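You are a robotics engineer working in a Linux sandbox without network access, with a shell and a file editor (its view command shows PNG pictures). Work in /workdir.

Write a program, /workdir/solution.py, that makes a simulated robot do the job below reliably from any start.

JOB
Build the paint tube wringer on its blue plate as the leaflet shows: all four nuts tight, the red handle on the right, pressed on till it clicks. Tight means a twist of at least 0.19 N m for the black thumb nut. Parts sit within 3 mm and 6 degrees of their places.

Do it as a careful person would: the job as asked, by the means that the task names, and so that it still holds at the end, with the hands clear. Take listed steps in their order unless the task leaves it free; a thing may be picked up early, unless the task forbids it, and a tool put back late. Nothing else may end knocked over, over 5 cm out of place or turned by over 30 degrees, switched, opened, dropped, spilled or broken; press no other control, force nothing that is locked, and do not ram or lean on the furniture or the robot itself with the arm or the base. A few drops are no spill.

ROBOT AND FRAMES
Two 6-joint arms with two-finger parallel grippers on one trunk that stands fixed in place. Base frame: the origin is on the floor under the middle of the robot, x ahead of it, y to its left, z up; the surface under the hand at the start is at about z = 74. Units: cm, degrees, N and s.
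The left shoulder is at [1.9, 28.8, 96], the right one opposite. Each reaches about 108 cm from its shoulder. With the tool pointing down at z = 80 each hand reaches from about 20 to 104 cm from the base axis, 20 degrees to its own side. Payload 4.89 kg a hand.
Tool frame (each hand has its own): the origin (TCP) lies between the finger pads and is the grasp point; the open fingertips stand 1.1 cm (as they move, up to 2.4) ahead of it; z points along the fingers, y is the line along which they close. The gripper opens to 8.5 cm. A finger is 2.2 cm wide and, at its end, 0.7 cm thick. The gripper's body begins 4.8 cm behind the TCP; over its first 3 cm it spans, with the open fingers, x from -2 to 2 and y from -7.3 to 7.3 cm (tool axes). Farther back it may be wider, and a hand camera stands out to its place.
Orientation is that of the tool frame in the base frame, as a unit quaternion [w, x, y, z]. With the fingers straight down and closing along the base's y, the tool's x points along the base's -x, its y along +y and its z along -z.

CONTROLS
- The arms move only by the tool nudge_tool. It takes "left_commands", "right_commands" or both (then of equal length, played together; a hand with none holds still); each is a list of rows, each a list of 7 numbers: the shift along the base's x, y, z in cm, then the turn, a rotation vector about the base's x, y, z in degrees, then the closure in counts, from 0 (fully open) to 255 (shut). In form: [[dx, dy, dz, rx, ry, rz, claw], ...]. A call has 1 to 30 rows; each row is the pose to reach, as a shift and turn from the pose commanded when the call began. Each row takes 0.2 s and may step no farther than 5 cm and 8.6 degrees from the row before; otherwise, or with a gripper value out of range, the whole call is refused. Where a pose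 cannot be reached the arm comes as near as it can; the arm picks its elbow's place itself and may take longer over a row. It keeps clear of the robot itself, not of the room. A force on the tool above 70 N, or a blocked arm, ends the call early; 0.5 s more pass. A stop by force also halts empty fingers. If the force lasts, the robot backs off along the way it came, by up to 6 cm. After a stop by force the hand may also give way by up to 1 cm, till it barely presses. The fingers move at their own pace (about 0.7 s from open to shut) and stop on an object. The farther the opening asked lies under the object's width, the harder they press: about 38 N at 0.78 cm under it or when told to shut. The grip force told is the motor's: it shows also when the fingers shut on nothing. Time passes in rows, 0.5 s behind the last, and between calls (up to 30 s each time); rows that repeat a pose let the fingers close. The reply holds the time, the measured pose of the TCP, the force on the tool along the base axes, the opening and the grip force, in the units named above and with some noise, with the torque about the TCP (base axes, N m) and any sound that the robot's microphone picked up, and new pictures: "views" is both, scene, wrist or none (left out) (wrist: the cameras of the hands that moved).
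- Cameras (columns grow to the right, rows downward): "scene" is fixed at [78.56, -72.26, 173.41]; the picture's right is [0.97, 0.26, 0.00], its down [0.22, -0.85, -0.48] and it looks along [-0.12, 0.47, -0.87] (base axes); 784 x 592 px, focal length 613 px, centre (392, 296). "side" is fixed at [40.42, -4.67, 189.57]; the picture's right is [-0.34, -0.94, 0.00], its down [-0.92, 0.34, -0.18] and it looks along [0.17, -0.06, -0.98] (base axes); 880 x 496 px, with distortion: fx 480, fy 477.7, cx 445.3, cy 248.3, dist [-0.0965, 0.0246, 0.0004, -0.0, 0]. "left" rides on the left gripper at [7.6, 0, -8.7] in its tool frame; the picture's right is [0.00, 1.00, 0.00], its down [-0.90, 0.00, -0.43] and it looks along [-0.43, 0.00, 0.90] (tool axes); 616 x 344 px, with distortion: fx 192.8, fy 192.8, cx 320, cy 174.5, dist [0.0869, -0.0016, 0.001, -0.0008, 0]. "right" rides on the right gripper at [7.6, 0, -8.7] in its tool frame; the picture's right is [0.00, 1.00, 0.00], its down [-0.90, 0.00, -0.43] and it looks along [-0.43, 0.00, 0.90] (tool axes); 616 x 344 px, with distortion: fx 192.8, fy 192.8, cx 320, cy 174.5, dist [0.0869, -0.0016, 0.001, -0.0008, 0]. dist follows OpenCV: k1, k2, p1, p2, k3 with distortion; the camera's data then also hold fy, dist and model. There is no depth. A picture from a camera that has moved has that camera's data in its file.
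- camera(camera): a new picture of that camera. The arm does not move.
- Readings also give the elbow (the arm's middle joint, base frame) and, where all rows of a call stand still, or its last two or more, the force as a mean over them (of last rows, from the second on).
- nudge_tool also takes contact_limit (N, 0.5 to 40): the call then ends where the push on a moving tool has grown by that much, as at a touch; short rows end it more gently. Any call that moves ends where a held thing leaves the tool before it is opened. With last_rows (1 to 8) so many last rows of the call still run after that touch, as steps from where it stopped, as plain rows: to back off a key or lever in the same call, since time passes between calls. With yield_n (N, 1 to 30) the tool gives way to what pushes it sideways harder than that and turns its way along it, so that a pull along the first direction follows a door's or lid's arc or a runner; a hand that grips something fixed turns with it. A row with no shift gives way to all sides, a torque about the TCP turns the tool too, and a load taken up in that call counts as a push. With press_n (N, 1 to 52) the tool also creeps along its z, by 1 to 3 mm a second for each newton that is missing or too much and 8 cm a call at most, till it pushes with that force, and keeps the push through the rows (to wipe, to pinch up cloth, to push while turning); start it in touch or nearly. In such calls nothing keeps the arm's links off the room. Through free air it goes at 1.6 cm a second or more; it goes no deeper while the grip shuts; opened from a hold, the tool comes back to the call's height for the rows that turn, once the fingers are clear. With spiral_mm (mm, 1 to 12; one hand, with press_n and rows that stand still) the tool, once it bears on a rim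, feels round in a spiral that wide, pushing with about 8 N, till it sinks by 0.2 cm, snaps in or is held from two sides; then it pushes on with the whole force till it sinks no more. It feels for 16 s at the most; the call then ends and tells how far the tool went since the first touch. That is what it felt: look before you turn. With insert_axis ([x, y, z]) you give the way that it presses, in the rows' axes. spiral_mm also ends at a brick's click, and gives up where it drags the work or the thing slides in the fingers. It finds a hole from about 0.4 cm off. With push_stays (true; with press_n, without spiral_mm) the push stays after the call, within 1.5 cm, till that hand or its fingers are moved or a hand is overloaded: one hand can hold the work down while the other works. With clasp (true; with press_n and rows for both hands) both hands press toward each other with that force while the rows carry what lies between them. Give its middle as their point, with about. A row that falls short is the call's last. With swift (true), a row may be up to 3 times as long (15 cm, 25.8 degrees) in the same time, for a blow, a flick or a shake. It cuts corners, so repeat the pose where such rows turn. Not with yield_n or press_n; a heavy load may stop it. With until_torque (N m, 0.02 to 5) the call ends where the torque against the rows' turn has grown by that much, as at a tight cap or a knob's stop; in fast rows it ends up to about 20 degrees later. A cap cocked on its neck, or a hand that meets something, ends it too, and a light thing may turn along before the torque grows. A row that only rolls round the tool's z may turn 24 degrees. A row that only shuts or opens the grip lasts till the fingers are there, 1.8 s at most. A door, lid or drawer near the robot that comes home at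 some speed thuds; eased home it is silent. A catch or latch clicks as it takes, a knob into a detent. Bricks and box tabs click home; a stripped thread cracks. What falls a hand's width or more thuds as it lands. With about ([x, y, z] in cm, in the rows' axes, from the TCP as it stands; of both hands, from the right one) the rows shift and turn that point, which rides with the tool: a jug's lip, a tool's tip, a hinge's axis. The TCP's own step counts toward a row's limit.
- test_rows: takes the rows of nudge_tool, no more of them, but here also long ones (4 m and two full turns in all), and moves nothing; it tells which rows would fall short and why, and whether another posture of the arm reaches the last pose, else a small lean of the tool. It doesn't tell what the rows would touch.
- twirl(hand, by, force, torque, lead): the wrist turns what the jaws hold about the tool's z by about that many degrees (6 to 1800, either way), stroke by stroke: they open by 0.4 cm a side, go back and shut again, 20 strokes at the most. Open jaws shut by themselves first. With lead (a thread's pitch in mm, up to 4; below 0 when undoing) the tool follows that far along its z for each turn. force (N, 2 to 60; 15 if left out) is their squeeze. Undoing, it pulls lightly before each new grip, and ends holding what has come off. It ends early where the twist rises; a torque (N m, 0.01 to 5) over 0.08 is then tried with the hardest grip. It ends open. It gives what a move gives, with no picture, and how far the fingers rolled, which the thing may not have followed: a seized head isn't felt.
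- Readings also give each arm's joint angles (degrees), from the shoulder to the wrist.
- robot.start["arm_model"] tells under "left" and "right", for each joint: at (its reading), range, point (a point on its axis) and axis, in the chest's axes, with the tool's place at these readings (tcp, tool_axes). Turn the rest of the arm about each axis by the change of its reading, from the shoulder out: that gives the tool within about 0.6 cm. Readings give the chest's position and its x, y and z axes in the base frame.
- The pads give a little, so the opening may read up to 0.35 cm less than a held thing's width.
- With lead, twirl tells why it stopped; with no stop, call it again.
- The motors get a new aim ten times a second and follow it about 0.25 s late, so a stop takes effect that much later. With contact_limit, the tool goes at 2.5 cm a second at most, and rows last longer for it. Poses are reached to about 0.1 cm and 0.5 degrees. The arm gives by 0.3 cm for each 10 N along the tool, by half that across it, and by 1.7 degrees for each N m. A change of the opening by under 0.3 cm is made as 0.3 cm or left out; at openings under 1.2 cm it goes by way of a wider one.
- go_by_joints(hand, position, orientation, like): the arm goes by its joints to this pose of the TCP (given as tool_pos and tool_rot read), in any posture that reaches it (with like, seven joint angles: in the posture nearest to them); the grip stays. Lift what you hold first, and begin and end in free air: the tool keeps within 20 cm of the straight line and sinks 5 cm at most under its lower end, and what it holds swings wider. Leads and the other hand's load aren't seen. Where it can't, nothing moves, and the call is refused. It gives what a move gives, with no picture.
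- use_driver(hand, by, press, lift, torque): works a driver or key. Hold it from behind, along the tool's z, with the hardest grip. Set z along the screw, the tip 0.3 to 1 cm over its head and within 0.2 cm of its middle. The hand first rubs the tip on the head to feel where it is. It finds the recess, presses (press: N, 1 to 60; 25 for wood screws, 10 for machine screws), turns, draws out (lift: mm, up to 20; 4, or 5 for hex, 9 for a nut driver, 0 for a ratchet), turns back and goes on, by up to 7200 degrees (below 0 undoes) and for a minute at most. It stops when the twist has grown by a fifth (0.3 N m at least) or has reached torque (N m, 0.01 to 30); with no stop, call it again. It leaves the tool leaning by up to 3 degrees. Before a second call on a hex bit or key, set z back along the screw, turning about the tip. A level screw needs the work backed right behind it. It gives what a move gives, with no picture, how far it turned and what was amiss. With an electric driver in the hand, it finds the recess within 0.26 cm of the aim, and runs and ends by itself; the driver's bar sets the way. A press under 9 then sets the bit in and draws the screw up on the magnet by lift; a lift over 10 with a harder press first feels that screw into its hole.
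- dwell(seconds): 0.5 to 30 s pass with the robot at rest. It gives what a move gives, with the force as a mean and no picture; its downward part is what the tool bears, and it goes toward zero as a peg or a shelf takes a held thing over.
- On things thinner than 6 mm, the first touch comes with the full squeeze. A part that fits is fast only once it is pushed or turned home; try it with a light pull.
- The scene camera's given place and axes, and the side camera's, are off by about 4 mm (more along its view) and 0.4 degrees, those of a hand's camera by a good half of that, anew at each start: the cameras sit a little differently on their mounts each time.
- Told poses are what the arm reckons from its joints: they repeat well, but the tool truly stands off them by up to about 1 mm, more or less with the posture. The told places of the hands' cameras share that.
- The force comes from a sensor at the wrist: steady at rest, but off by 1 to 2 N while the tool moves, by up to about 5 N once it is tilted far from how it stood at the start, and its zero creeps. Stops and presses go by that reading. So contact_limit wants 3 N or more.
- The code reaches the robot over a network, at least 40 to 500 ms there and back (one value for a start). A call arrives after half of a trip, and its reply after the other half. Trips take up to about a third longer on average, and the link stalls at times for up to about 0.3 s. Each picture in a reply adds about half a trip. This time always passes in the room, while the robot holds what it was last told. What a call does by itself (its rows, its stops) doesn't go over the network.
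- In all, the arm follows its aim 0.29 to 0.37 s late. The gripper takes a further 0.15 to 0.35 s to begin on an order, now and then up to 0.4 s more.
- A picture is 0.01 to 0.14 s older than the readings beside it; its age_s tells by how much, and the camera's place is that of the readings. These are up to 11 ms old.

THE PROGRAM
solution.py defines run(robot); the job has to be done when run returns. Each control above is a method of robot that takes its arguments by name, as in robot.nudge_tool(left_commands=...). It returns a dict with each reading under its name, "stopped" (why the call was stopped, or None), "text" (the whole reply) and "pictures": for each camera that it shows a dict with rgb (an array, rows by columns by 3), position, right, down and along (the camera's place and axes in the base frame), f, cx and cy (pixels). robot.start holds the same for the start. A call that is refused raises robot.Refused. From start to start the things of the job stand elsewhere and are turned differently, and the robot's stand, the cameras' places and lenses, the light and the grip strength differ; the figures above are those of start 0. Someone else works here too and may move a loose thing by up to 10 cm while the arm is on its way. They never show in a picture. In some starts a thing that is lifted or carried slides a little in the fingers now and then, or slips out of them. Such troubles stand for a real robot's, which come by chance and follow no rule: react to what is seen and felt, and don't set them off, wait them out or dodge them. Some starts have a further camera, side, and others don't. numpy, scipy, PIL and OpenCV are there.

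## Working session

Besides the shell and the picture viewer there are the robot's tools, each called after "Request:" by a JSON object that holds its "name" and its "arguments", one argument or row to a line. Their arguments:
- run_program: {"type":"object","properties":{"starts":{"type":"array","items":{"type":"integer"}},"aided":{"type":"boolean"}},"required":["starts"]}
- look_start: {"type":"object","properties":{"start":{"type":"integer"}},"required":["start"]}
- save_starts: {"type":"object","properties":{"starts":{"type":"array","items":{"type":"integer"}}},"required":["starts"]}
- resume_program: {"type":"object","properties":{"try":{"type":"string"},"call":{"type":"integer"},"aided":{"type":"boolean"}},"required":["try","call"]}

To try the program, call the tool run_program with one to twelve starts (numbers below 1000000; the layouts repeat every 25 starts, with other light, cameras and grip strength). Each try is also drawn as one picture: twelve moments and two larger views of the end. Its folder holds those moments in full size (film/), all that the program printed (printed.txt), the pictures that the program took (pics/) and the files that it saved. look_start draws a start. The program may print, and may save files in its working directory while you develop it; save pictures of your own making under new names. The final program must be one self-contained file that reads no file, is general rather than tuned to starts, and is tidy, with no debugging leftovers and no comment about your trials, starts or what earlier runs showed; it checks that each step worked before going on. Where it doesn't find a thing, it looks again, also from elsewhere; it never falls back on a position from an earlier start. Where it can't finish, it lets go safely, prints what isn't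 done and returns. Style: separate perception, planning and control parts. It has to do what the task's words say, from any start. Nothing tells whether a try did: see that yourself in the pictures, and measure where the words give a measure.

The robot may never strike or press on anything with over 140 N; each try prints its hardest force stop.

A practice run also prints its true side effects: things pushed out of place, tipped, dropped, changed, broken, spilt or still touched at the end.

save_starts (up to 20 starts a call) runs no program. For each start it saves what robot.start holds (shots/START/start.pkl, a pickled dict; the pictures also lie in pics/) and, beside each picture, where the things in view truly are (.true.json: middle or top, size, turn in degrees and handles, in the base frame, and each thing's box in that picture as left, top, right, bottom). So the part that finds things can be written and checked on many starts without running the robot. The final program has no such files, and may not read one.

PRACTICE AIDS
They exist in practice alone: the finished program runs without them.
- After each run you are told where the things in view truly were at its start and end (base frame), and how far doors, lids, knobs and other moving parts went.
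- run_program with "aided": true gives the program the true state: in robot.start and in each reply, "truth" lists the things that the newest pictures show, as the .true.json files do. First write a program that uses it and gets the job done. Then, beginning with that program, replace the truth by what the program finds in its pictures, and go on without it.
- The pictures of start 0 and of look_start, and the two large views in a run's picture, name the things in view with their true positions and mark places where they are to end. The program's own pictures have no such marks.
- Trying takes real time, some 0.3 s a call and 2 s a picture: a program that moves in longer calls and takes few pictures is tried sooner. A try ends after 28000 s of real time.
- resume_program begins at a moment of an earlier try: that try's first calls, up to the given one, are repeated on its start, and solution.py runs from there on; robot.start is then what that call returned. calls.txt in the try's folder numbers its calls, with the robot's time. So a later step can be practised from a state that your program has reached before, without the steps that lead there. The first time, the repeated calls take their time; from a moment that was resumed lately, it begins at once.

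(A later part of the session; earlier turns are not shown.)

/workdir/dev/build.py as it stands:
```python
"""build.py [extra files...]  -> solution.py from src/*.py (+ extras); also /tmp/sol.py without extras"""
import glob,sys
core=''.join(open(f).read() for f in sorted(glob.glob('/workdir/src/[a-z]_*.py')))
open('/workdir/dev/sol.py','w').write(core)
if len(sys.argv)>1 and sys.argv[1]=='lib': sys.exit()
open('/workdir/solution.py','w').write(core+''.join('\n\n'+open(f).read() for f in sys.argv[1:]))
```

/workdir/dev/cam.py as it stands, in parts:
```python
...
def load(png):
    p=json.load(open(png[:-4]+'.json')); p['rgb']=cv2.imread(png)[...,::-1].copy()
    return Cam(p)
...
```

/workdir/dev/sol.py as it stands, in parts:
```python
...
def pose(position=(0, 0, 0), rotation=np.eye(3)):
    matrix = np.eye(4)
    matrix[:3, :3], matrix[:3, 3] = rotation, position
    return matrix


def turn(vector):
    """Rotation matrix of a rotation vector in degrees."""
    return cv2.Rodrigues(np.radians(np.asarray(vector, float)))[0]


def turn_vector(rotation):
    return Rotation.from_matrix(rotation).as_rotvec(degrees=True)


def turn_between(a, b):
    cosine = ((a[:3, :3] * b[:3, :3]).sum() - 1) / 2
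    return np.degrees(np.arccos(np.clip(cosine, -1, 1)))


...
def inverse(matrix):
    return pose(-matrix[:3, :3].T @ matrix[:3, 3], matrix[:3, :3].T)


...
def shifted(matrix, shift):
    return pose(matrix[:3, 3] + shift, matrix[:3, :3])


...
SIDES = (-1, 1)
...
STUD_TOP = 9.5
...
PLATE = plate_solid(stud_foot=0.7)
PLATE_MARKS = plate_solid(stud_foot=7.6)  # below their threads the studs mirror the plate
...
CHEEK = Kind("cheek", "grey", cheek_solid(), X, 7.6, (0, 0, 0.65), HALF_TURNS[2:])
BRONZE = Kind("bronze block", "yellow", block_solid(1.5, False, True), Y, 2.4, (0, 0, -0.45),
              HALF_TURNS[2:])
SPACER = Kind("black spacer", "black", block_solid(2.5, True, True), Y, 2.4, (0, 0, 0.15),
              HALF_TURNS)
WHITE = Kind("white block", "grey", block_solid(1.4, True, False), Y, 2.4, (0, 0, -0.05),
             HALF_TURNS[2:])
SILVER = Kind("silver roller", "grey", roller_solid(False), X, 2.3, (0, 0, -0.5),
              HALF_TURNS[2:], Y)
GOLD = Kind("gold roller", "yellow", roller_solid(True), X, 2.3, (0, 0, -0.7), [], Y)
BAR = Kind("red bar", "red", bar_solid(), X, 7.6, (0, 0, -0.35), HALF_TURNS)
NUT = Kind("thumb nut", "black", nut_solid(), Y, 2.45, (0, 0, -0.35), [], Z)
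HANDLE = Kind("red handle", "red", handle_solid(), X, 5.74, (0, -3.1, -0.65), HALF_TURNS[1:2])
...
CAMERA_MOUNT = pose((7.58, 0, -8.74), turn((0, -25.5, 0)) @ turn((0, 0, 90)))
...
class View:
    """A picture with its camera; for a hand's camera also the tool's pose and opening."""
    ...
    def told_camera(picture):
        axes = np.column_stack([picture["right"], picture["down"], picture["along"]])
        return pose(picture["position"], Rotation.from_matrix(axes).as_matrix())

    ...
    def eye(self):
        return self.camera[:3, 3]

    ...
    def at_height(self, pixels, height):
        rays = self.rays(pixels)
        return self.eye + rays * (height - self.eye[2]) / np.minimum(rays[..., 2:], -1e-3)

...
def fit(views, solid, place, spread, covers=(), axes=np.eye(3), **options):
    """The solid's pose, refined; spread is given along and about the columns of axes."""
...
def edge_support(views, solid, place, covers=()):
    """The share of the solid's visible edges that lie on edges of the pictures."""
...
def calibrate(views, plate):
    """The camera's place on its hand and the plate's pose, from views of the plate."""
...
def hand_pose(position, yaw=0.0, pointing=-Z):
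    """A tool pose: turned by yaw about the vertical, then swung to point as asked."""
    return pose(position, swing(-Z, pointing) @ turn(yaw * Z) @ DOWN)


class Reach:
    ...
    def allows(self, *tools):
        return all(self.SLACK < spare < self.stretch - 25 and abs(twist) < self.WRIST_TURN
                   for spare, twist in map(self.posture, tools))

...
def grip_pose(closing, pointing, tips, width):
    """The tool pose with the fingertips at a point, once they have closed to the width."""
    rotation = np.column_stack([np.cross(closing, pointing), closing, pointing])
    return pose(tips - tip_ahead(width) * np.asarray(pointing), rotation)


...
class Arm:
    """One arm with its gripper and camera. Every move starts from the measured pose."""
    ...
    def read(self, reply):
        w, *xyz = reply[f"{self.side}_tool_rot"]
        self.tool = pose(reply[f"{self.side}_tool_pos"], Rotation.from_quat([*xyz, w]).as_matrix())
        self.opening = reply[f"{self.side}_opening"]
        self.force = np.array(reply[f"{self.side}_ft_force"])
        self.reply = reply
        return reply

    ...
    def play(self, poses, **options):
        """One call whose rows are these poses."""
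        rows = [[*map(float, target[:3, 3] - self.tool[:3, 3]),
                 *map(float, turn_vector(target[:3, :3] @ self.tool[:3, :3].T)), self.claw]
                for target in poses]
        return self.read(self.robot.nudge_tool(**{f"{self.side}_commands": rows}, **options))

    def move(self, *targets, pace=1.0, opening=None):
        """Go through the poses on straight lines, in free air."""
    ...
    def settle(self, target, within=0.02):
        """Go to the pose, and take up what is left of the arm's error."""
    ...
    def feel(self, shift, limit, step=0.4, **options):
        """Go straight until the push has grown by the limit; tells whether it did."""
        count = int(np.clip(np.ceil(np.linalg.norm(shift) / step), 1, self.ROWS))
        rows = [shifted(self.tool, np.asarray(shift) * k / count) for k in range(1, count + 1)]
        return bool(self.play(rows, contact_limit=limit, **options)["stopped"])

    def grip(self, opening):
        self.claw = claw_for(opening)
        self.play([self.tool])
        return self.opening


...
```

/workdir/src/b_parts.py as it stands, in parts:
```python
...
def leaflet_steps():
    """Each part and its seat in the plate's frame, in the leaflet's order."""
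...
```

```bash
cd /workdir && cat > dev/exp1.py <<'EOF'
import pickle
np.set_printoptions(precision=2,suppress=True,linewidth=170)
NAMES={CHEEK:'wringer cheek',BRONZE:'bronze',SPACER:'black spacer',WHITE:'white',SILVER:'silver',GOLD:'gold',BAR:'red bridge',NUT:'black thumb'}
def p6(T): return np.r_[T[:3,3],turn_vector(T[:3,:3])]
LOG=[]
def run(robot):
    try: run2(robot)
    finally: pickle.dump(LOG,open('log.pkl','wb'))
def run2(robot):
    L,A=Arm(robot,'left'),Arm(robot,'right')
    def look(tag):
        v=A.look(); LOG.append((tag,A.reply['pictures']['right'],A.tool[:3,3].copy(),A.opening,A.mount,A.reply.get('truth'))); return v
    def say(tag):
        r=A.reply; t=r['text']
        extra=[l for l in t.split('\n') if not l.startswith(('left_','right_','time','chest','truth'))]
        print('  ',tag,r['time'],'z%.2f'%A.tool[2,3],A.force,'w',A.opening,r['right_grasp_force'],r['stopped'],str(extra)[:260] if extra else '')
    L.move(hand_pose((55,45,110)))
    pic=robot.start['pictures']['scene']; sc=View(pic,View.told_camera(pic))
    plate=pose(sc.at_height((448,286),74.8)-(0,0,.8)); hp=sc.at_height((428,506),76)
    A.move(hand_pose(plate[:3,3]+(0,0,24)))
    v=look('plate')
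    best=max((edge_support([v],PLATE_MARKS,shifted(plate,(a,b,0))),a,b) for a in np.arange(-1.5,1.6,.3) for b in np.arange(-1.5,1.6,.3))
    plate=fit([v],PLATE_MARKS,shifted(plate,(*best[1:],0)),[1,1,0,0,0,2]); vs=[v]
    for off,yaw in (((0,0,15),-100),((3,-4,13),0),((3,4,13),0),((0,0,15),100)):
        A.move(hand_pose(plate[:3,3]+off,yaw)); vs.append(look('plate'))
    A.mount,plate=calibrate(vs,plate); print('plate',p6(plate),p6(inverse(CAMERA_MOUNT)@A.mount))
    A.move(hand_pose((55,-8,90)),opening=0); A.move(hand_pose((55,-8,77))); A.grip(0); A.feel((0,0,-1.5),4,step=.1); say('touch table'); A.read(robot.dwell(seconds=.5)); say('touch')
    A.move(hand_pose((55,-8,90)),opening=8.5)
    things=list(robot.start['truth']); done=[]
    for kind,seat in leaflet_steps():
        seat=plate@pose(seat); print(kind.name,A.reply['time'])
        if kind is HANDLE: T=pose((*hp[:2],75.8))
        else:
            t=[t for t in things if t['name'].startswith(NAMES[kind])][0]; things.remove(t)
            T=pose(t['centre'],turn((0 if kind.round_about is not None else t['yaw']+90)*Z))
        A.move(hand_pose((*A.tool[:2,3],88),A.reach.yaw(A.tool)),hand_pose((*T[:2,3],88),0),opening=8.5); v=look(kind.name)
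        if kind is not HANDLE:
            now=min((t for t in A.reply['truth'] if t['name'].startswith(NAMES[kind]) and not any(np.linalg.norm(np.array(t['centre'])-d)<1 for d in done)),key=lambda t:np.linalg.norm(t['centre']-T[:3,3]))
            if np.linalg.norm(now['centre']-T[:3,3])>.5: print('  moved',now); T=pose(now['centre'],turn((0 if kind.round_about is not None else now['yaw']+90)*Z)); A.move(hand_pose((*T[:2,3],88),0)); v=look(kind.name)
        if kind in (SILVER,GOLD,HANDLE):
            c=pose({SILVER:(0,0,0),GOLD:(0,.85,0),HANDLE:(0,2.6,0)}[kind]); g=np.arange(-.6,.61,.3) if kind is HANDLE else [0]
            T=max((shifted(T,(a,b,0))@pose(rotation=turn(y*Z))@c for y in range(-45,46,3) for a in g for b in g),key=lambda T:edge_support([v],kind.solid,T))
        opts=[]
        for S in [np.eye(3)]+[s for s in kind.symmetries if s[2,2]>0]:
            for sg in SIDES:
                G=grip_pose(sg*kind.across,-Z,np.array(kind.pinch),kind.width); TT=T@pose(rotation=S)
                if A.reach.allows(TT@G,seat@G): opts.append((abs(A.reach.yaw(TT@G))+1.01*abs(A.reach.yaw(seat@G)+10),len(opts),TT,G))
        _,_,T,G=min(opts); yaw=A.reach.yaw(T@G); h=(T@G)[:3,3]+(0,0,5.5 if kind is CHEEK else 4.5)
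        near=np.linalg.norm(h[:2]-plate[:2,3])<16
        vs=[]
        for y in (yaw-np.sign(yaw)*70,yaw):
            A.move(hand_pose((*h[:2],max(h[2],85 if near else 83)),y)); vs.append(look(kind.name))
        T0=T; T=fit(vs,kind.solid,T,[.5,.5,.1,0,0,0 if kind is NUT else 4],covers=[(PLATE,plate)])
        print('   fit-truth',T[:3,3]-T0[:3,3],round(turn_between(T,T0),2),'sup %.2f'%edge_support(vs,kind.solid,T))
        wide=min(8.5,kind.width+1.4)
        A.move(shifted(T@G,(0,0,3)),opening=wide); A.settle(T@G); say('down'); v=look('pre '+kind.name)
        held=inverse(v.tool)@T; A.grip(0); say('shut'); v=look('shut '+kind.name)
        A.move(shifted(A.tool,(0,0,2.5))); say('lift'); v=look('held '+kind.name)
        nom=inverse(G)
        def inhand(v,start):
            H=fit([v],kind.solid,v.tool@start,[.3,.03,.15,.3,3,.3],axes=v.tool[:3,:3],reaches=(3,2,1.5)); H=inverse(v.tool)@H
            print('   inhand',H[:3,3]-nom[:3,3],turn_vector(H[:3,:3]@nom[:3,:3].T),'sup %.2f'%edge_support([v],kind.solid,v.tool@H),'pre',held[:3,3]-nom[:3,3]); return H
        inhand(v,nom)
        low=-kind.solid.corners[:,2].min(); top=plate[2,3]+STUD_TOP+low+1.2
        rise=top-seat[2,3]; up=(seat@G)[2,3]+rise
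        goal=shifted(seat,(0,-4 if kind is HANDLE else 0,0))
        A.move(pose((*A.tool[:2,3],up),A.tool[:3,:3]),shifted(goal@G,(0,0,rise))); say('carried'); v=look('over '+kind.name); H=inhand(v,nom)
        G2=inverse(shifted(nom,(held[0,3]-nom[0,3],0,0)))
        if kind is HANDLE:
            A.move(goal@G2); A.settle(shifted(seat@G2,(0,-2.1,0))); look('front handle'); A.feel((0,2.6,0),8,step=.15); say('touch'); print((A.tool@inverse(G2))[:3,3]-seat[:3,3]); look('touch handle')
            A.feel((0,1.5,0),38,step=.1); say('push'); print((A.tool@inverse(G2))[:3,3]-seat[:3,3]); look('pushed handle')
            A.play([shifted(A.tool,(0,-.02*abs(A.force[1]),0))]); say('relax')
        else:
            entry={CHEEK:9.5,BAR:9.5,NUT:9.5,SILVER:6.5,GOLD:6.5}.get(kind,7.1)+plate[2,3]+low+.35-seat[2,3]
            A.settle(shifted(seat@G2,(0,0,entry))); print('   aim err',p6(inverse(shifted(seat@G2,(0,0,entry)))@A.tool)); say('entry')
            stop=.55 if kind is WHITE else -.4
            A.feel((0,0,stop-entry),5); say('felt'); print('   above seat',(A.tool@inverse(G2))[:3,3]-seat[:3,3]); look('felt '+kind.name)
            if kind is NUT:
                for k in range(3):
                    A.read(robot.twirl(hand='right',by=1800,lead=1.0,torque=0.3,force=15)); say('twirl'); print('     ',A.reply['text'][-500:].replace('\n','|')[:0],[t['centre'] for t in (A.reply.get('truth') or []) if 'nut' in t['name']])
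                    look('twirled'); print('     ',[(t['centre'],t['yaw']) for t in A.reply['truth'] if 'nut' in t['name'] and t['centre'][2]>80])
                    if 'twist' in str(LOG and A.reply['text']) or A.tool[2,3]<(seat@G2)[2,3]+.15: break
        A.grip(min(8.5,kind.width+(.35 if kind is SILVER else .8))); say('open')
        A.move(shifted(A.tool,(0,0,3)),shifted(A.tool,(0,0,max(3.1,87-A.tool[2,3])))); A.grip(8.5); v=look('after '+kind.name)
        if kind is not HANDLE:
            t=min((t for t in A.reply['truth'] if t['name'].startswith(NAMES[kind])),key=lambda t:np.linalg.norm(t['centre']-seat[:3,3])); done.append(np.array(t['centre']))
            print('   TRUTH-seat',t['centre']-seat[:3,3],t['yaw'],t['tilt'],t['foot_top_z'])
            if np.linalg.norm(t['centre']-seat[:3,3])>1.2: return
    for y in (-90,0,90): A.move(hand_pose(plate[:3,3]+(0,0,15),y)); look('end')
EOF
python dev/build.py dev/exp1.py && python -c "
import pickle;s=pickle.load(open('shots/2/start.pkl','rb'));print(s.keys())"; ls runs; cat runs/*/calls.txt | tail -5
```

```text
dict_keys(['stopped', 'text', 'time', 'left_tool_pos', 'left_tool_rot', 'left_ft_force', 'left_ft_torque', 'left_opening', 'left_grasp_force', 'left_joint angles', 'left_elbow', 'right_tool_pos', 'right_tool_rot', 'right_ft_force', 'right_ft_torque', 'right_opening', 'right_grasp_force', 'right_joint angles', 'right_elbow', 'chest position', 'chest axes', 'pictures', 'arm_model'])
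003_start0
004_start0
87 210.0 s nudge_tool
88 212.9 s nudge_tool
89 218.8 s nudge_tool
90 221.8 s nudge_tool
91 226.1 s nudge_tool
```

Request:
{"name": "run_program", "arguments": {
  "starts": [2],
  "aided": true
}}

```text
start 2: the program crashed; ended at 7 s after 3 calls; force stops 0; side effects: none; picture: runs/005_start2/film.png
truly, at the start (base frame, cm): wringer cheek middle [56.1, -21.8, 77.1], turned 40.0 degrees; bronze bearing block middle [58.7, -34.0, 74.7], turned 52.0 degrees; black spacer block middle [62.6, -11.5, 75.2], turned -59.0 degrees; white bearing block middle [64.9, 1.2, 74.7], turned -4.0 degrees; red bridge bar middle [67.8, -45.2, 76.1], turned -92.0 degrees; wringer cheek middle [85.3, -29.6, 77.1], turned 86.0 degrees; bronze bearing block middle [78.8, 2.0, 74.7], turned 113.0 degrees; black spacer block middle [81.2, -8.4, 75.2], turned 60.0 degrees; white bearing block middle [75.7, -9.2, 74.7], turned -11.0 degrees; red bridge bar middle [67.6, -50.0, 76.1], turned -92.0 degrees; silver roller middle [80.8, -45.6, 76.7], turned 173.0 degrees; gold roller middle [86.4, -44.6, 76.7], turned 153.0 degrees; black thumb nut middle [55.7, -46.1, 74.6], turned 15.0 degrees; black thumb nut middle [69.5, -54.9, 75.4], turned -96.0 degrees; black thumb nut middle [53.9, -53.8, 74.6], turned -162.0 degrees; black thumb nut middle [70.1, -61.3, 75.4], turned -92.0 degrees
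truly, at the end (base frame, cm): wringer cheek middle [56.1, -21.8, 77.1], turned 40.0 degrees; bronze bearing block middle [58.7, -34.0, 74.7], turned 52.0 degrees; black spacer block middle [62.6, -11.5, 75.2], turned -59.0 degrees; white bearing block middle [64.9, 1.2, 74.7], turned -4.0 degrees; red bridge bar middle [67.8, -45.2, 76.1], turned -92.0 degrees; wringer cheek middle [85.3, -29.6, 77.1], turned 86.0 degrees; bronze bearing block middle [78.8, 2.0, 74.7], turned 113.0 degrees; black spacer block middle [81.2, -8.4, 75.2], turned 60.0 degrees; white bearing block middle [75.7, -9.2, 74.7], turned -11.0 degrees; red bridge bar middle [67.6, -50.0, 76.1], turned -92.0 degrees; silver roller middle [80.8, -45.6, 76.7], turned 173.0 degrees; gold roller middle [86.4, -44.6, 76.7], turned 153.0 degrees; black thumb nut middle [55.7, -46.1, 74.6], turned 15.0 degrees; black thumb nut middle [69.5, -54.9, 75.4], turned -96.0 degrees; black thumb nut middle [53.9, -53.8, 74.6], turned -162.0 degrees; black thumb nut middle [70.1, -61.3, 75.4], turned -92.0 degrees
Traceback (most recent call last):
  File "solution.py", line 670, in run
    try: run2(robot)
         ~~~~^^^^^^^
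  File "solution.py", line 684, in run2
    v=look('plate')
  File "solution.py", line 675, in look
    v=A.look(); LOG.append((tag,A.reply['pictures']['right'],A.tool[:3,3].copy(),A.opening,A.mount,A.reply.get('truth'))); return v
  File "solution.py", line 612, in look
    picture = self.read(self.robot.camera(camera=self.side))["pictures"][self.side]
              ~~~~~~~~~^^^^^^^^^^^^^^^^^^^^^^^^^^^^^^^^^^^^^
  File "solution.py", line 604, in read
    w, *xyz = reply[f"{self.side}_tool_rot"]
              ~~~~~^^^^^^^^^^^^^^^^^^^^^^^^^
KeyError: 'right_tool_rot'
```

```bash
cd /workdir && python - <<'EOF'
s=open('src/e_control.py').read()
s=s.replace('''picture = self.read(self.robot.camera(camera=self.side))["pictures"][self.side]''','''picture = self.play([self.tool], views="wrist")["pictures"][self.side]''')
open('src/e_control.py','w').write(s)
EOF
python dev/build.py dev/exp1.py
```

```text
(no output)
```

Request:
{"name": "run_program", "arguments": {
  "starts": [2],
  "aided": true
}}

```text
start 2: the program crashed; ended at 1361 s after 511 calls; force stops 0; side effects: none; picture: runs/006_start2/film.png
truly, at the start (base frame, cm): wringer cheek middle [56.1, -21.8, 77.1], turned 40.0 degrees; bronze bearing block middle [58.7, -34.0, 74.7], turned 52.0 degrees; black spacer block middle [62.6, -11.5, 75.2], turned -59.0 degrees; white bearing block middle [64.9, 1.2, 74.7], turned -4.0 degrees; red bridge bar middle [67.8, -45.2, 76.1], turned -92.0 degrees; wringer cheek middle [85.3, -29.6, 77.1], turned 86.0 degrees; bronze bearing block middle [78.8, 2.0, 74.7], turned 113.0 degrees; black spacer block middle [81.2, -8.4, 75.2], turned 60.0 degrees; white bearing block middle [75.7, -9.2, 74.7], turned -11.0 degrees; red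 bridge bar middle [67.6, -50.0, 76.1], turned -92.0 degrees; silver roller middle [80.8, -45.6, 76.7], turned 173.0 degrees; gold roller middle [86.4, -44.6, 76.7], turned 153.0 degrees; black thumb nut middle [55.7, -46.1, 74.6], turned 15.0 degrees; black thumb nut middle [69.5, -54.9, 75.4], turned -96.0 degrees; black thumb nut middle [53.9, -53.8, 74.6], turned -162.0 degrees; black thumb nut middle [70.1, -61.3, 75.4], turned -92.0 degrees
truly, at the end (base frame, cm): wringer cheek middle [73.5, -18.6, 77.9], turned -90.0 degrees; bronze bearing block middle [73.5, -18.6, 76.3], turned 90.0 degrees; black spacer block middle [73.5, -18.6, 78.3], turned -90.0 degrees; white bearing block middle [73.5, -18.6, 80.3], turned -90.0 degrees; red bridge bar middle [73.5, -18.7, 81.6], turned 91.0 degrees; wringer cheek middle [73.5, -29.3, 77.9], turned -90.0 degrees; bronze bearing block middle [73.5, -29.3, 76.3], turned 90.0 degrees; black spacer block middle [73.5, -29.3, 78.3], turned 90.0 degrees; white bearing block middle [73.5, -29.3, 80.3], turned -90.0 degrees; red bridge bar middle [73.5, -29.3, 81.6], turned 90.0 degrees; silver roller middle [73.5, -24.0, 77.1], turned 180.0 degrees; gold roller middle [73.5, -24.6, 79.6], turned 173.0 degrees; black thumb nut middle [76.1, -18.7, 82.8], turned -118.0 degrees; black thumb nut middle [76.1, -29.3, 82.7], turned -123.0 degrees; black thumb nut middle [70.9, -18.7, 82.8], turned 62.0 degrees; black thumb nut middle [70.9, -29.3, 82.7], turned -109.0 degrees
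5  0.3] w 3.2 0.1 None ["right joints allow a turn about the tool's z of: [200.0, -140.0]"]
   TRUTH-seat [0.02 0.03 0.21] -109.0 0 [82.1, 83.4]
red handle 1311.8
   fit-truth [ 0.01  0.01 -0.22] 0.57 sup 0.70
   down 1329.0 z76.85 [ 0.8 -0.2  0.2] w 7.14 0.0 None ["right joints allow a turn about the tool's z of: [130.0, -210.0]"]
   shut 1332.3 z76.87 [ 1.  -0.2  0. ] w 5.81 43.5 None ["right joints allow a turn about the tool's z of: [130.0, -210.0]"]
   lift 1334.5 z79.31 [ 0.8 -0.2 -0.6] w 5.81 43.4 None ["right joints allow a turn about the tool's z of: [130.0, -210.0]"]
   inhand [-0.03 -0.01 -0.01] [-0.04  1.33  0.05] sup 0.69 pre [-0.03 -0.03  0.  ]
   carried 1338.4 z86.68 [ 0.6 -0.4 -0.3] w 5.81 43.0 None ["right joints allow a turn about the tool's z of: [90.0, -250.0]"]
   inhand [-0.08 -0.01  0.07] [-0.04  0.92  0.05] sup 0.71 pre [-0.03 -0.03  0.  ]
   touch 1351.0 z80.67 [ 0.6 -2.3  0.7] w 5.81 43.4 stopped in row 18 (right hand): the force on the tool changed by as much as was asked; the commanded pose now lies on the row's line, as far along as the tool got ["right joints allow a turn about the tool's z of: [90.0, -260.0]", "stopped in row 18 (right hand): the force on the tool changed by as much as was asked; the commanded pose now lies on the row's line, as far along as the tool got"]
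[ 0.03  0.05 -0.  ]
   push 1355.8 z80.76 [  0.  -37.    2.1] w 5.81 43.2 None ["right joints allow a turn about the tool's z of: [80.0, -260.0]", 'heard: snap']
[0.09 0.22 0.05]
   relax 1357.9 z80.72 [  0.9 -17.5   1.5] w 5.81 43.7 None ["right joints allow a turn about the tool's z of: [80.0, -260.0]"]
   open 1359.7 z80.72 [ 0.8 -0.7 -0.3] w 6.55 0.1 None ["right joints allow a turn about the tool's z of: [90.0, -260.0]"]
Traceback (most recent call last):
  File "solution.py", line 670, in run
    try: run2(robot)
         ~~~~^^^^^^^
  File "solution.py", line 747, in run2
    A.move(shifted(A.tool,(0,0,3)),shifted(A.tool,(0,0,max(3.1,87-A.tool[2,3])))); A.grip(8.5); v=look('after '+kind.name)
    ~~~~~~^^^^^^^^^^^^^^^^^^^^^^^^^^^^^^^^^^^^^^^^^^^^^^^^^^^^^^^^^^^^^^^^^^^^^^^
  File "solution.py", line 636, in move
    raise Trouble(f"the {self.side} arm fell short ({reply['stopped']})")
<run_path>.Trouble: the right arm fell short (None)
```

```bash
cd /workdir && sed -e 's/\["right joints allow[^]]*\]"\]\?//; s/stopped in row \([0-9]*\) (right hand): the force.*/STOP \1/' runs/006_start2/printed.txt | cut -c1-260 | grep -v "^   down\|^   lift\|^   carried\|^   entry\|^   open"; tail -8 runs/006_start2/calls.txt
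```

```text
plate [ 72.5  -24.03  73.74   0.    -0.    -0.27] [ 0.07 -0.02 -0.44 -0.13  0.13  0.42]
   touch table 33.6 z76.38 [ 0.3 -0.3  1.1] w 0.0 35.2 STOP 10
   touch 34.7 z76.38 [ 0.4 -0.4  0.4] w 0.0 35.6 None 
cheek 36.5
   fit-truth [-0.01  0.02 -0.17] 0.49 sup 0.66
   shut 55.2 z79.04 [0.  0.1 0.9] w 7.6 43.3 None 
   inhand [-0.07 -0.    0.12] [-0.02  0.19  0.19] sup 0.67 pre [0.03 0.05 0.05]
   inhand [-0.05 -0.01  0.08] [-0.05 -0.48  0.22] sup 0.82 pre [0.03 0.05 0.05]
   aim err [-0.01 -0.02  0.03 -0.   -0.16 -0.11]
   felt 73.6 z79.83 [-0.1  0.3  0.3] w 7.6 43.8 STOP 24
   above seat [ 0.03 -0.03  0.1 ]
   TRUTH-seat [ 0.07 -0.06  0.21] -90.0 0 [74.8, 81.1]
cheek 79.4
   fit-truth [ 0.03  0.05 -0.16] 0.63 sup 0.68
   shut 99.8 z79.09 [0.7 0.4 2.1] w 7.6 43.4 None 
   inhand [-0.05 -0.    0.19] [-0.05  0.13  0.24] sup 0.73 pre [-0.02 -0.06  0.09]
   inhand [-0.05 -0.    0.18] [ 0.03 -0.28  0.15] sup 0.77 pre [-0.02 -0.06  0.09]
   aim err [ 0.06 -0.03  0.04 -0.16  0.    0.13]
   felt 121.1 z79.90 [ 0.9 -0.2  1.4] w 7.6 43.4 STOP 24
   above seat [0.03 0.01 0.17]
   TRUTH-seat [0.02 0.04 0.21] -90.0 0 [74.8, 81.1]
bronze block 126.9
   fit-truth [-0.06 -0.04 -0.1 ] 0.15 sup 0.87
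   shut 147.4 z76.50 [ 0.6 -0.1 -0.5] w 2.42 44.0 None 
   inhand [-0.11 -0.    0.09] [ 0.01 -2.31  0.05] sup 0.85 pre [-0.01 -0.02 -0.02]
   inhand [-0.11  0.    0.08] [-0.02 -2.87  0.05] sup 0.76 pre [-0.01 -0.02 -0.02]
   aim err [ 0.01  0.01  0.07 -0.23  0.34 -0.16]
   felt 163.0 z78.09 [ 0.5 -0.1  0.8] w 2.42 44.5 STOP 16
   above seat [0.02 0.01 0.03]
   TRUTH-seat [0.07 0.04 0.16] 90.0 0 [75.6, 77.1]
bronze block 170.0
   fit-truth [-0.01 -0.01 -0.07] 0.32 sup 0.88
   shut 188.9 z76.54 [ 0.7  0.3 -0.3] w 2.42 43.5 None 
   inhand [-0.14 -0.01  0.1 ] [ 0.01 -1.96  0.01] sup 0.86 pre [-0.04  0.01  0.01]
   inhand [-0.11 -0.    0.06] [-0.02 -1.81  0.04] sup 0.76 pre [-0.04  0.01  0.01]
   aim err [0.05 0.03 0.   0.   0.11 0.3 ]
   felt 205.1 z78.13 [ 0.5 -0.2  1.8] w 2.42 43.8 STOP 16
   above seat [0.01 0.03 0.07]
   TRUTH-seat [0.02 0.04 0.16] 90.0 0 [75.6, 77.1]
silver roller 211.7
   fit-truth [ 0.06 -0.04 -0.23] 0.06 sup 0.61
   shut 230.3 z78.34 [ 0.6 -0.3  0.5] w 2.3 43.8 None 
   inhand [-0.07 -0.01 -0.02] [ 0.    0.05 -0.06] sup 0.59 pre [-0.08  0.02 -0.  ]
   inhand [-0.09 -0.   -0.01] [-0.   -0.16  0.05] sup 0.67 pre [-0.08  0.02 -0.  ]
   aim err [ 0.02 -0.   -0.03 -0.08  0.24  0.13]
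   felt 245.4 z79.40 [1.2 0.  0.8] w 2.3 44.1 STOP 14
   above seat [-0.02 -0.02  0.63]
   TRUTH-seat [-0.    0.04  0.21] -73.0 90 [75.9, 78.3]
black spacer 252.7
   fit-truth [ 0.03 -0.02 -0.08] 0.56 sup 0.86
   shut 273.6 z77.71 [0.8 0.1 1.2] w 2.42 43.8 None 
   inhand [-0.03 -0.01  0.17] [-0.03 -1.61  0.09] sup 0.76 pre [0.06 0.02 0.06]
   inhand [-0.   -0.    0.14] [-0.03 -1.75  0.07] sup 0.75 pre [0.06 0.02 0.06]
   aim err [-0.04 -0.    0.01 -0.11  0.    0.19]
   felt 288.1 z80.81 [0.8 0.4 2. ] w 2.42 43.8 STOP 12
   above seat [ 0.   -0.02  0.15]
   TRUTH-seat [-0.03  0.04  0.16] -90.0 0 [77.1, 79.6]
black spacer 294.5
   fit-truth [ 0.01 -0.02 -0.09] 0.55 sup 0.83
   shut 313.3 z77.70 [0.9 0.  1.8] w 2.42 44.0 None 
   inhand [-0.14 -0.01  0.17] [ 0.03 -0.74  0.  ] sup 0.77 pre [-0.08 -0.07 -0.02]
   inhand [-0.11 -0.01  0.13] [ 0.01 -0.63 -0.01] sup 0.77 pre [-0.08 -0.07 -0.02]
   aim err [ 0.04 -0.06  0.03 -0.11  0.11  0.19]
   felt 328.2 z80.82 [ 0.5 -0.3  1. ] w 2.42 44.1 STOP 12
   above seat [-0.06  0.    0.16]
   TRUTH-seat [-0.08  0.04  0.16] 90.0 0 [77.1, 79.6]
gold roller 335.3
   fit-truth [ 0.06 -0.07 -0.26] 0.02 sup 0.63
   shut 353.6 z78.08 [0.4 0.  0.5] w 2.3 43.3 None 
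   inhand [-0.09  0.01  0.04] [-0.   -1.55  0.16] sup 0.57 pre [-0.05 -0.08 -0.05]
   inhand [-0.05 -0.   -0.04] [-0.   -0.83  0.01] sup 0.60 pre [-0.05 -0.08 -0.05]
   aim err [ 0.02 -0.07  0.07 -0.24  0.08  0.22]
   felt 367.6 z80.98 [0.6 0.1 1.3] w 2.3 43.4 STOP 7
   above seat [-0.07  0.01 -0.09]
   TRUTH-seat [-0.1  -0.76  0.21] 9.0 90 [78.4, 80.8]
white block 374.4
   fit-truth [-0.05  0.02 -0.14] 0.71 sup 0.86
   shut 394.6 z76.94 [ 0.6  0.  -0.4] w 2.42 44.1 None 
   inhand [-0.07 -0.01  0.11] [ 0.    0.93 -0.01] sup 0.76 pre [-0.04 -0.   -0.04]
   inhand [-0.12  0.    0.18] [-0.01  0.71  0.07] sup 0.89 pre [-0.04 -0.   -0.04]
   aim err [ 0.06 -0.08  0.    0.23 -0.    0.19]
   felt 408.9 z83.11 [0.2 0.4 4.2] w 2.42 44.3 None 
   above seat [-0.03 -0.06  0.7 ]
   TRUTH-seat [-0.03 -0.06  0.21] -90.0 0 [79.6, 81.0]
white block 415.7
   fit-truth [ 0.05 -0.04 -0.14] 0.21 sup 0.86
   shut 434.3 z76.90 [ 0.6 -0.2  0.9] w 2.42 43.8 None 
   inhand [-0.09 -0.02  0.09] [-0.02 -0.33  0.05] sup 0.68 pre [-0.03  0.06  0.01]
   inhand [-0.14  0.    0.17] [-0.06  0.08  0.11] sup 0.87 pre [-0.03  0.06  0.01]
   aim err [ 0.07 -0.01 -0.09  0.46  0.23 -0.39]
   felt 448.4 z83.39 [1.2 0.1 1. ] w 2.42 43.8 STOP 4
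   above seat [-0.05 -0.03  0.98]
   TRUTH-seat [-0.08 -0.06  0.91] -90.0 4 [80.2, 81.9]
red bar 455.0
   fit-truth [-0.06  0.02 -0.18] 0.26 sup 0.84
   shut 473.5 z77.03 [0.9 0.3 0.7] w 7.6 43.2 None 
   inhand [-0.09 -0.    0.15] [-0.11  0.98  0.14] sup 0.92 pre [0.02 0.03 0.06]
   inhand [-0.03 -0.01  0.25] [-0.07  2.63  0.1 ] sup 0.94 pre [0.02 0.03 0.06]
   aim err [ 0.01  0.01 -0.08  0.08 -0.08 -0.11]
   felt 490.6 z82.64 [0.3 0.4 1.1] w 7.6 44.1 STOP 8
   above seat [0.04 0.   0.26]
   TRUTH-seat [0.07 0.04 0.26] 90.0 0 [81.1, 82.1]
red bar 496.5
   fit-truth [ 0.01  0.01 -0.16] 0.2 sup 0.84
   shut 514.5 z76.96 [ 0.4 -0.4  1.2] w 7.6 42.8 None 
   inhand [-0.09 -0.    0.11] [ 0.01  0.98 -0.02] sup 0.92 pre [ 0.01  0.   -0.03]
   inhand [-0.11 -0.    0.15] [ 0.02  1.32 -0.03] sup 0.90 pre [ 0.01  0.   -0.03]
   aim err [ 0.01  0.04 -0.01 -0.08 -0.08 -0.11]
   felt 532.9 z82.50 [ 1.1 -0.1  1.6] w 7.6 42.8 STOP 8
   above seat [ 0.08 -0.02  0.12]
   TRUTH-seat [0.02 0.04 0.26] 90.0 0 [81.1, 82.1]
thumb nut 538.8
   fit-truth [-0.02 -0.07 -0.08] 0.0 sup 0.79
   shut 560.4 z76.54 [ 0.4 -0.6  0.6] w 2.38 44.4 None 
   inhand [-0.06 -0.    0.13] [-0.01  3.67  0.  ] sup 0.79 pre [0.03 0.02 0.  ]
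   inhand [-0.06 -0.    0.13] [-0.    3.71  0.  ] sup 0.76 pre [0.03 0.02 0.  ]
   aim err [ 0.01 -0.09  0.01  0.    0.   -0.16]
   felt 574.0 z85.17 [ 0.3 -0.1  1.8] w 2.38 44.0 STOP 5
   above seat [-0.04  0.03  0.66]
   twirl 640.9 z84.86 [0.7 0.  0. ] w 3.47 0.1 None ['fingers rolled: 1040.0', 'strokes: 7']
       [[76.1, -18.7, 83.0], [69.5, -54.9, 75.4], [53.9, -53.8, 74.6], [70.1, -61.3, 75.4]]
      [([76.1, -18.7, 83.0], 61.0)]
   twirl 706.5 z84.61 [0.6 0.3 0. ] w 3.47 0.1 None ['fingers rolled: 900.0', 'strokes: 6']
       [[76.1, -18.7, 82.8], [69.5, -54.9, 75.4], [53.9, -53.8, 74.6], [70.1, -61.3, 75.4]]
      [([76.1, -18.7, 82.8], -118.0)]
   TRUTH-seat [-0.03  0.05  0.31] -118.0 0 [82.1, 83.4]
thumb nut 713.7
   fit-truth [ 0.   -0.06 -0.05] 0.0 sup 0.77
   shut 736.3 z77.40 [1.  1.1 2.6] w 2.46 43.6 None 
   inhand [-0.05 -0.    0.15] [-0.    4.03  0.  ] sup 0.78 pre [ 0.03 -0.05 -0.07]
   inhand [-0.06 -0.    0.15] [-0.    3.98  0.  ] sup 0.75 pre [ 0.03 -0.05 -0.07]
   aim err [ 0.   -0.01  0.    0.    0.11  0.07]
   felt 746.0 z85.26 [ 0.5 -0.1  1. ] w 2.46 44.0 STOP 5
   above seat [-0.03  0.02  0.75]
   twirl 813.6 z85.04 [0.2 0.2 0. ] w 3.71 0.0 None ['fingers rolled: 1050.0', 'strokes: 7']
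       [[76.1, -18.7, 82.8], [76.1, -29.3, 83.0], [53.9, -53.8, 74.6], [70.1, -62.0, 75.4]]
      [([76.1, -18.7, 82.8], -118.0), ([76.1, -29.3, 83.0], -69.0)]
   twirl 879.9 z84.81 [ 1.1  0.1 -0.1] w 3.67 0.1 None ['fingers rolled: 900.0', 'strokes: 6']
       [[76.1, -18.7, 82.8], [76.1, -29.3, 82.8], [53.9, -53.8, 74.6], [70.1, -62.0, 75.4]]
      [([76.1, -18.7, 82.8], -118.0), ([76.1, -29.3, 82.8], 106.0)]
   twirl 916.4 z84.84 [ 1.  -0.3  0.1] w 3.59 0.1 the twist at the wrist rose to the torque asked for ['fingers rolled: 200.0', 'strokes: 4', 'stopped: the twist at the wrist rose to the torque asked for']
       [[76.1, -18.7, 82.8], [76.1, -29.3, 82.7], [53.9, -53.8, 74.6], [70.1, -62.0, 75.4]]
      [([76.1, -18.7, 82.8], -118.0), ([76.1, -29.3, 82.7], -123.0)]
   TRUTH-seat [0.02 0.05 0.21] -123.0 0 [82.1, 83.4]
thumb nut 923.4
   fit-truth [ 0.02 -0.06 -0.09] 0.0 sup 0.81
   shut 940.7 z76.54 [ 0.8 -0.2  0.3] w 2.3 43.8 None 
   inhand [-0.06 -0.    0.11] [-0.    3.61  0.  ] sup 0.81 pre [ 0.02 -0.01  0.01]
   inhand [-0.06 -0.    0.08] [-0.01  2.72  0.  ] sup 0.76 pre [ 0.02 -0.01  0.01]
   aim err [0.05 0.02 0.   0.23 0.11 0.19]
   felt 954.6 z85.16 [0.8 0.  2. ] w 2.26 43.2 STOP 5
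   above seat [-0.01  0.    0.65]
   twirl 1022.0 z84.86 [ 0.6 -0.4 -0.2] w 3.47 0.1 None ['fingers rolled: 1040.0', 'strokes: 7']
       [[76.1, -18.7, 82.8], [76.1, -29.3, 82.7], [70.9, -18.7, 83.0], [70.1, -62.0, 75.4]]
      [([76.1, -18.7, 82.8], -118.0), ([76.1, -29.3, 82.7], -123.0), ([70.9, -18.7, 83.0], -118.0)]
   twirl 1086.3 z84.58 [ 0.9 -0.5  0.4] w 3.47 0.0 None ['fingers rolled: 900.0', 'strokes: 6']
       [[76.1, -18.7, 82.8], [76.1, -29.3, 82.7], [70.9, -18.7, 82.8], [70.1, -62.0, 75.4]]
      [([76.1, -18.7, 82.8], -118.0), ([76.1, -29.3, 82.7], -123.0), ([70.9, -18.7, 82.8], 62.0)]
   TRUTH-seat [-0.03  0.03  0.31] 62.0 0 [82.1, 83.4]
thumb nut 1093.5
  moved {'name': 'black thumb nut', 'centre': [70.1, -62.0, 75.4], 'size': [2.5, 2.5, 1.3], 'yaw': -92.0, 'tilt': 0, 'foot_top_z': [74.8, 76.1]}
   fit-truth [ 0.03  0.02 -0.09] 0.0 sup 0.81
   shut 1118.3 z77.34 [ 0.9 -0.5  0.6] w 2.5 43.7 None 
   inhand [-0.07  0.    0.12] [ 0.01  0.37 -0.  ] sup 0.67 pre [-0.02 -0.02  0.01]
   inhand [-0.09 -0.    0.06] [-0.01  2.22  0.  ] sup 0.69 pre [-0.02 -0.02  0.01]
   aim err [ 0.02 -0.01 -0.02 -0.11 -0.11 -0.04]
   felt 1132.0 z85.23 [0.7 0.  1.4] w 2.5 43.7 STOP 5
   above seat [-0.02  0.01  0.72]
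   twirl 1200.0 z85.01 [ 1.2  0.  -0.2] w 3.63 0.1 None ['fingers rolled: 1050.0', 'strokes: 7']
       [[76.1, -18.7, 82.8], [76.1, -29.3, 82.7], [70.9, -18.7, 82.8], [70.9, -29.3, 83.0]]
      [([76.1, -18.7, 82.8], -118.0), ([76.1, -29.3, 82.7], -123.0), ([70.9, -18.7, 82.8], 62.0), ([70.9, -29.3, 83.0], -62.0)]
   twirl 1267.0 z84.66 [ 1.4  0.2 -0.2] w 3.71 0.2 None ['fingers rolled: 900.0', 'strokes: 6']
       [[76.1, -18.7, 82.8], [76.1, -29.3, 82.7], [70.9, -18.7, 82.8], [70.9, -29.3, 82.8]]
      [([76.1, -18.7, 82.8], -118.0), ([76.1, -29.3, 82.7], -123.0), ([70.9, -18.7, 82.8], 62.0), ([70.9, -29.3, 82.8], 118.0)]
   twirl 1304.9 z84.49 [ 1.4 -0.4  0.2] w 3.71 0.0 the twist at the wrist rose to the torque asked for ['fingers rolled: 230.0', 'strokes: 4', 'stopped: the twist at the wrist rose to the torque asked for']
       [[76.1, -18.7, 82.8], [76.1, -29.3, 82.7], [70.9, -18.7, 82.8], [70.9, -29.3, 82.7]]
      [([76.1, -18.7, 82.8], -118.0), ([76.1, -29.3, 82.7], -123.0), ([70.9, -18.7, 82.8], 62.0), ([70.9, -29.3, 82.7], -109.0)]
   TRUTH-seat [0.02 0.03 0.21] -109.0 0 [82.1, 83.4]
red handle 1311.8
   fit-truth [ 0.01  0.01 -0.22] 0.57 sup 0.70
   shut 1332.3 z76.87 [ 1.  -0.2  0. ] w 5.81 43.5 None 
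   inhand [-0.03 -0.01 -0.01] [-0.04  1.33  0.05] sup 0.69 pre [-0.03 -0.03  0.  ]
   inhand [-0.08 -0.01  0.07] [-0.04  0.92  0.05] sup 0.71 pre [-0.03 -0.03  0.  ]
   touch 1351.0 z80.67 [ 0.6 -2.3  0.7] w 5.81 43.4 STOP 18
[ 0.03  0.05 -0.  ]
   push 1355.8 z80.76 [  0.  -37.    2.1] w 5.81 43.2 None , 'heard: snap']
[0.09 0.22 0.05]
   relax 1357.9 z80.72 [  0.9 -17.5   1.5] w 5.81 43.7 None 
Traceback (most recent call last):
  File "solution.py", line 670, in run
    try: run2(robot)
         ~~~~^^^^^^^
  File "solution.py", line 747, in run2
    A.move(shifted(A.tool,(0,0,3)),shifted(A.tool,(0,0,max(3.1,87-A.tool[2,3])))); A.grip(8.5); v=look('after '+kind.name)
    ~~~~~~^^^^^^^^^^^^^^^^^^^^^^^^^^^^^^^^^^^^^^^^^^^^^^^^^^^^^^^^^^^^^^^^^^^^^^^
  File "solution.py", line 636, in move
    raise Trouble(f"the {self.side} arm fell short ({reply['stopped']})")
<run_path>.Trouble: the right arm fell short (None)
504 1346.5 s nudge_tool
505 1351.0 s nudge_tool
506 1352.0 s nudge_tool
507 1355.8 s nudge_tool
508 1356.8 s nudge_tool
509 1357.9 s nudge_tool
510 1359.7 s nudge_tool
511 1361.0 s nudge_tool
```

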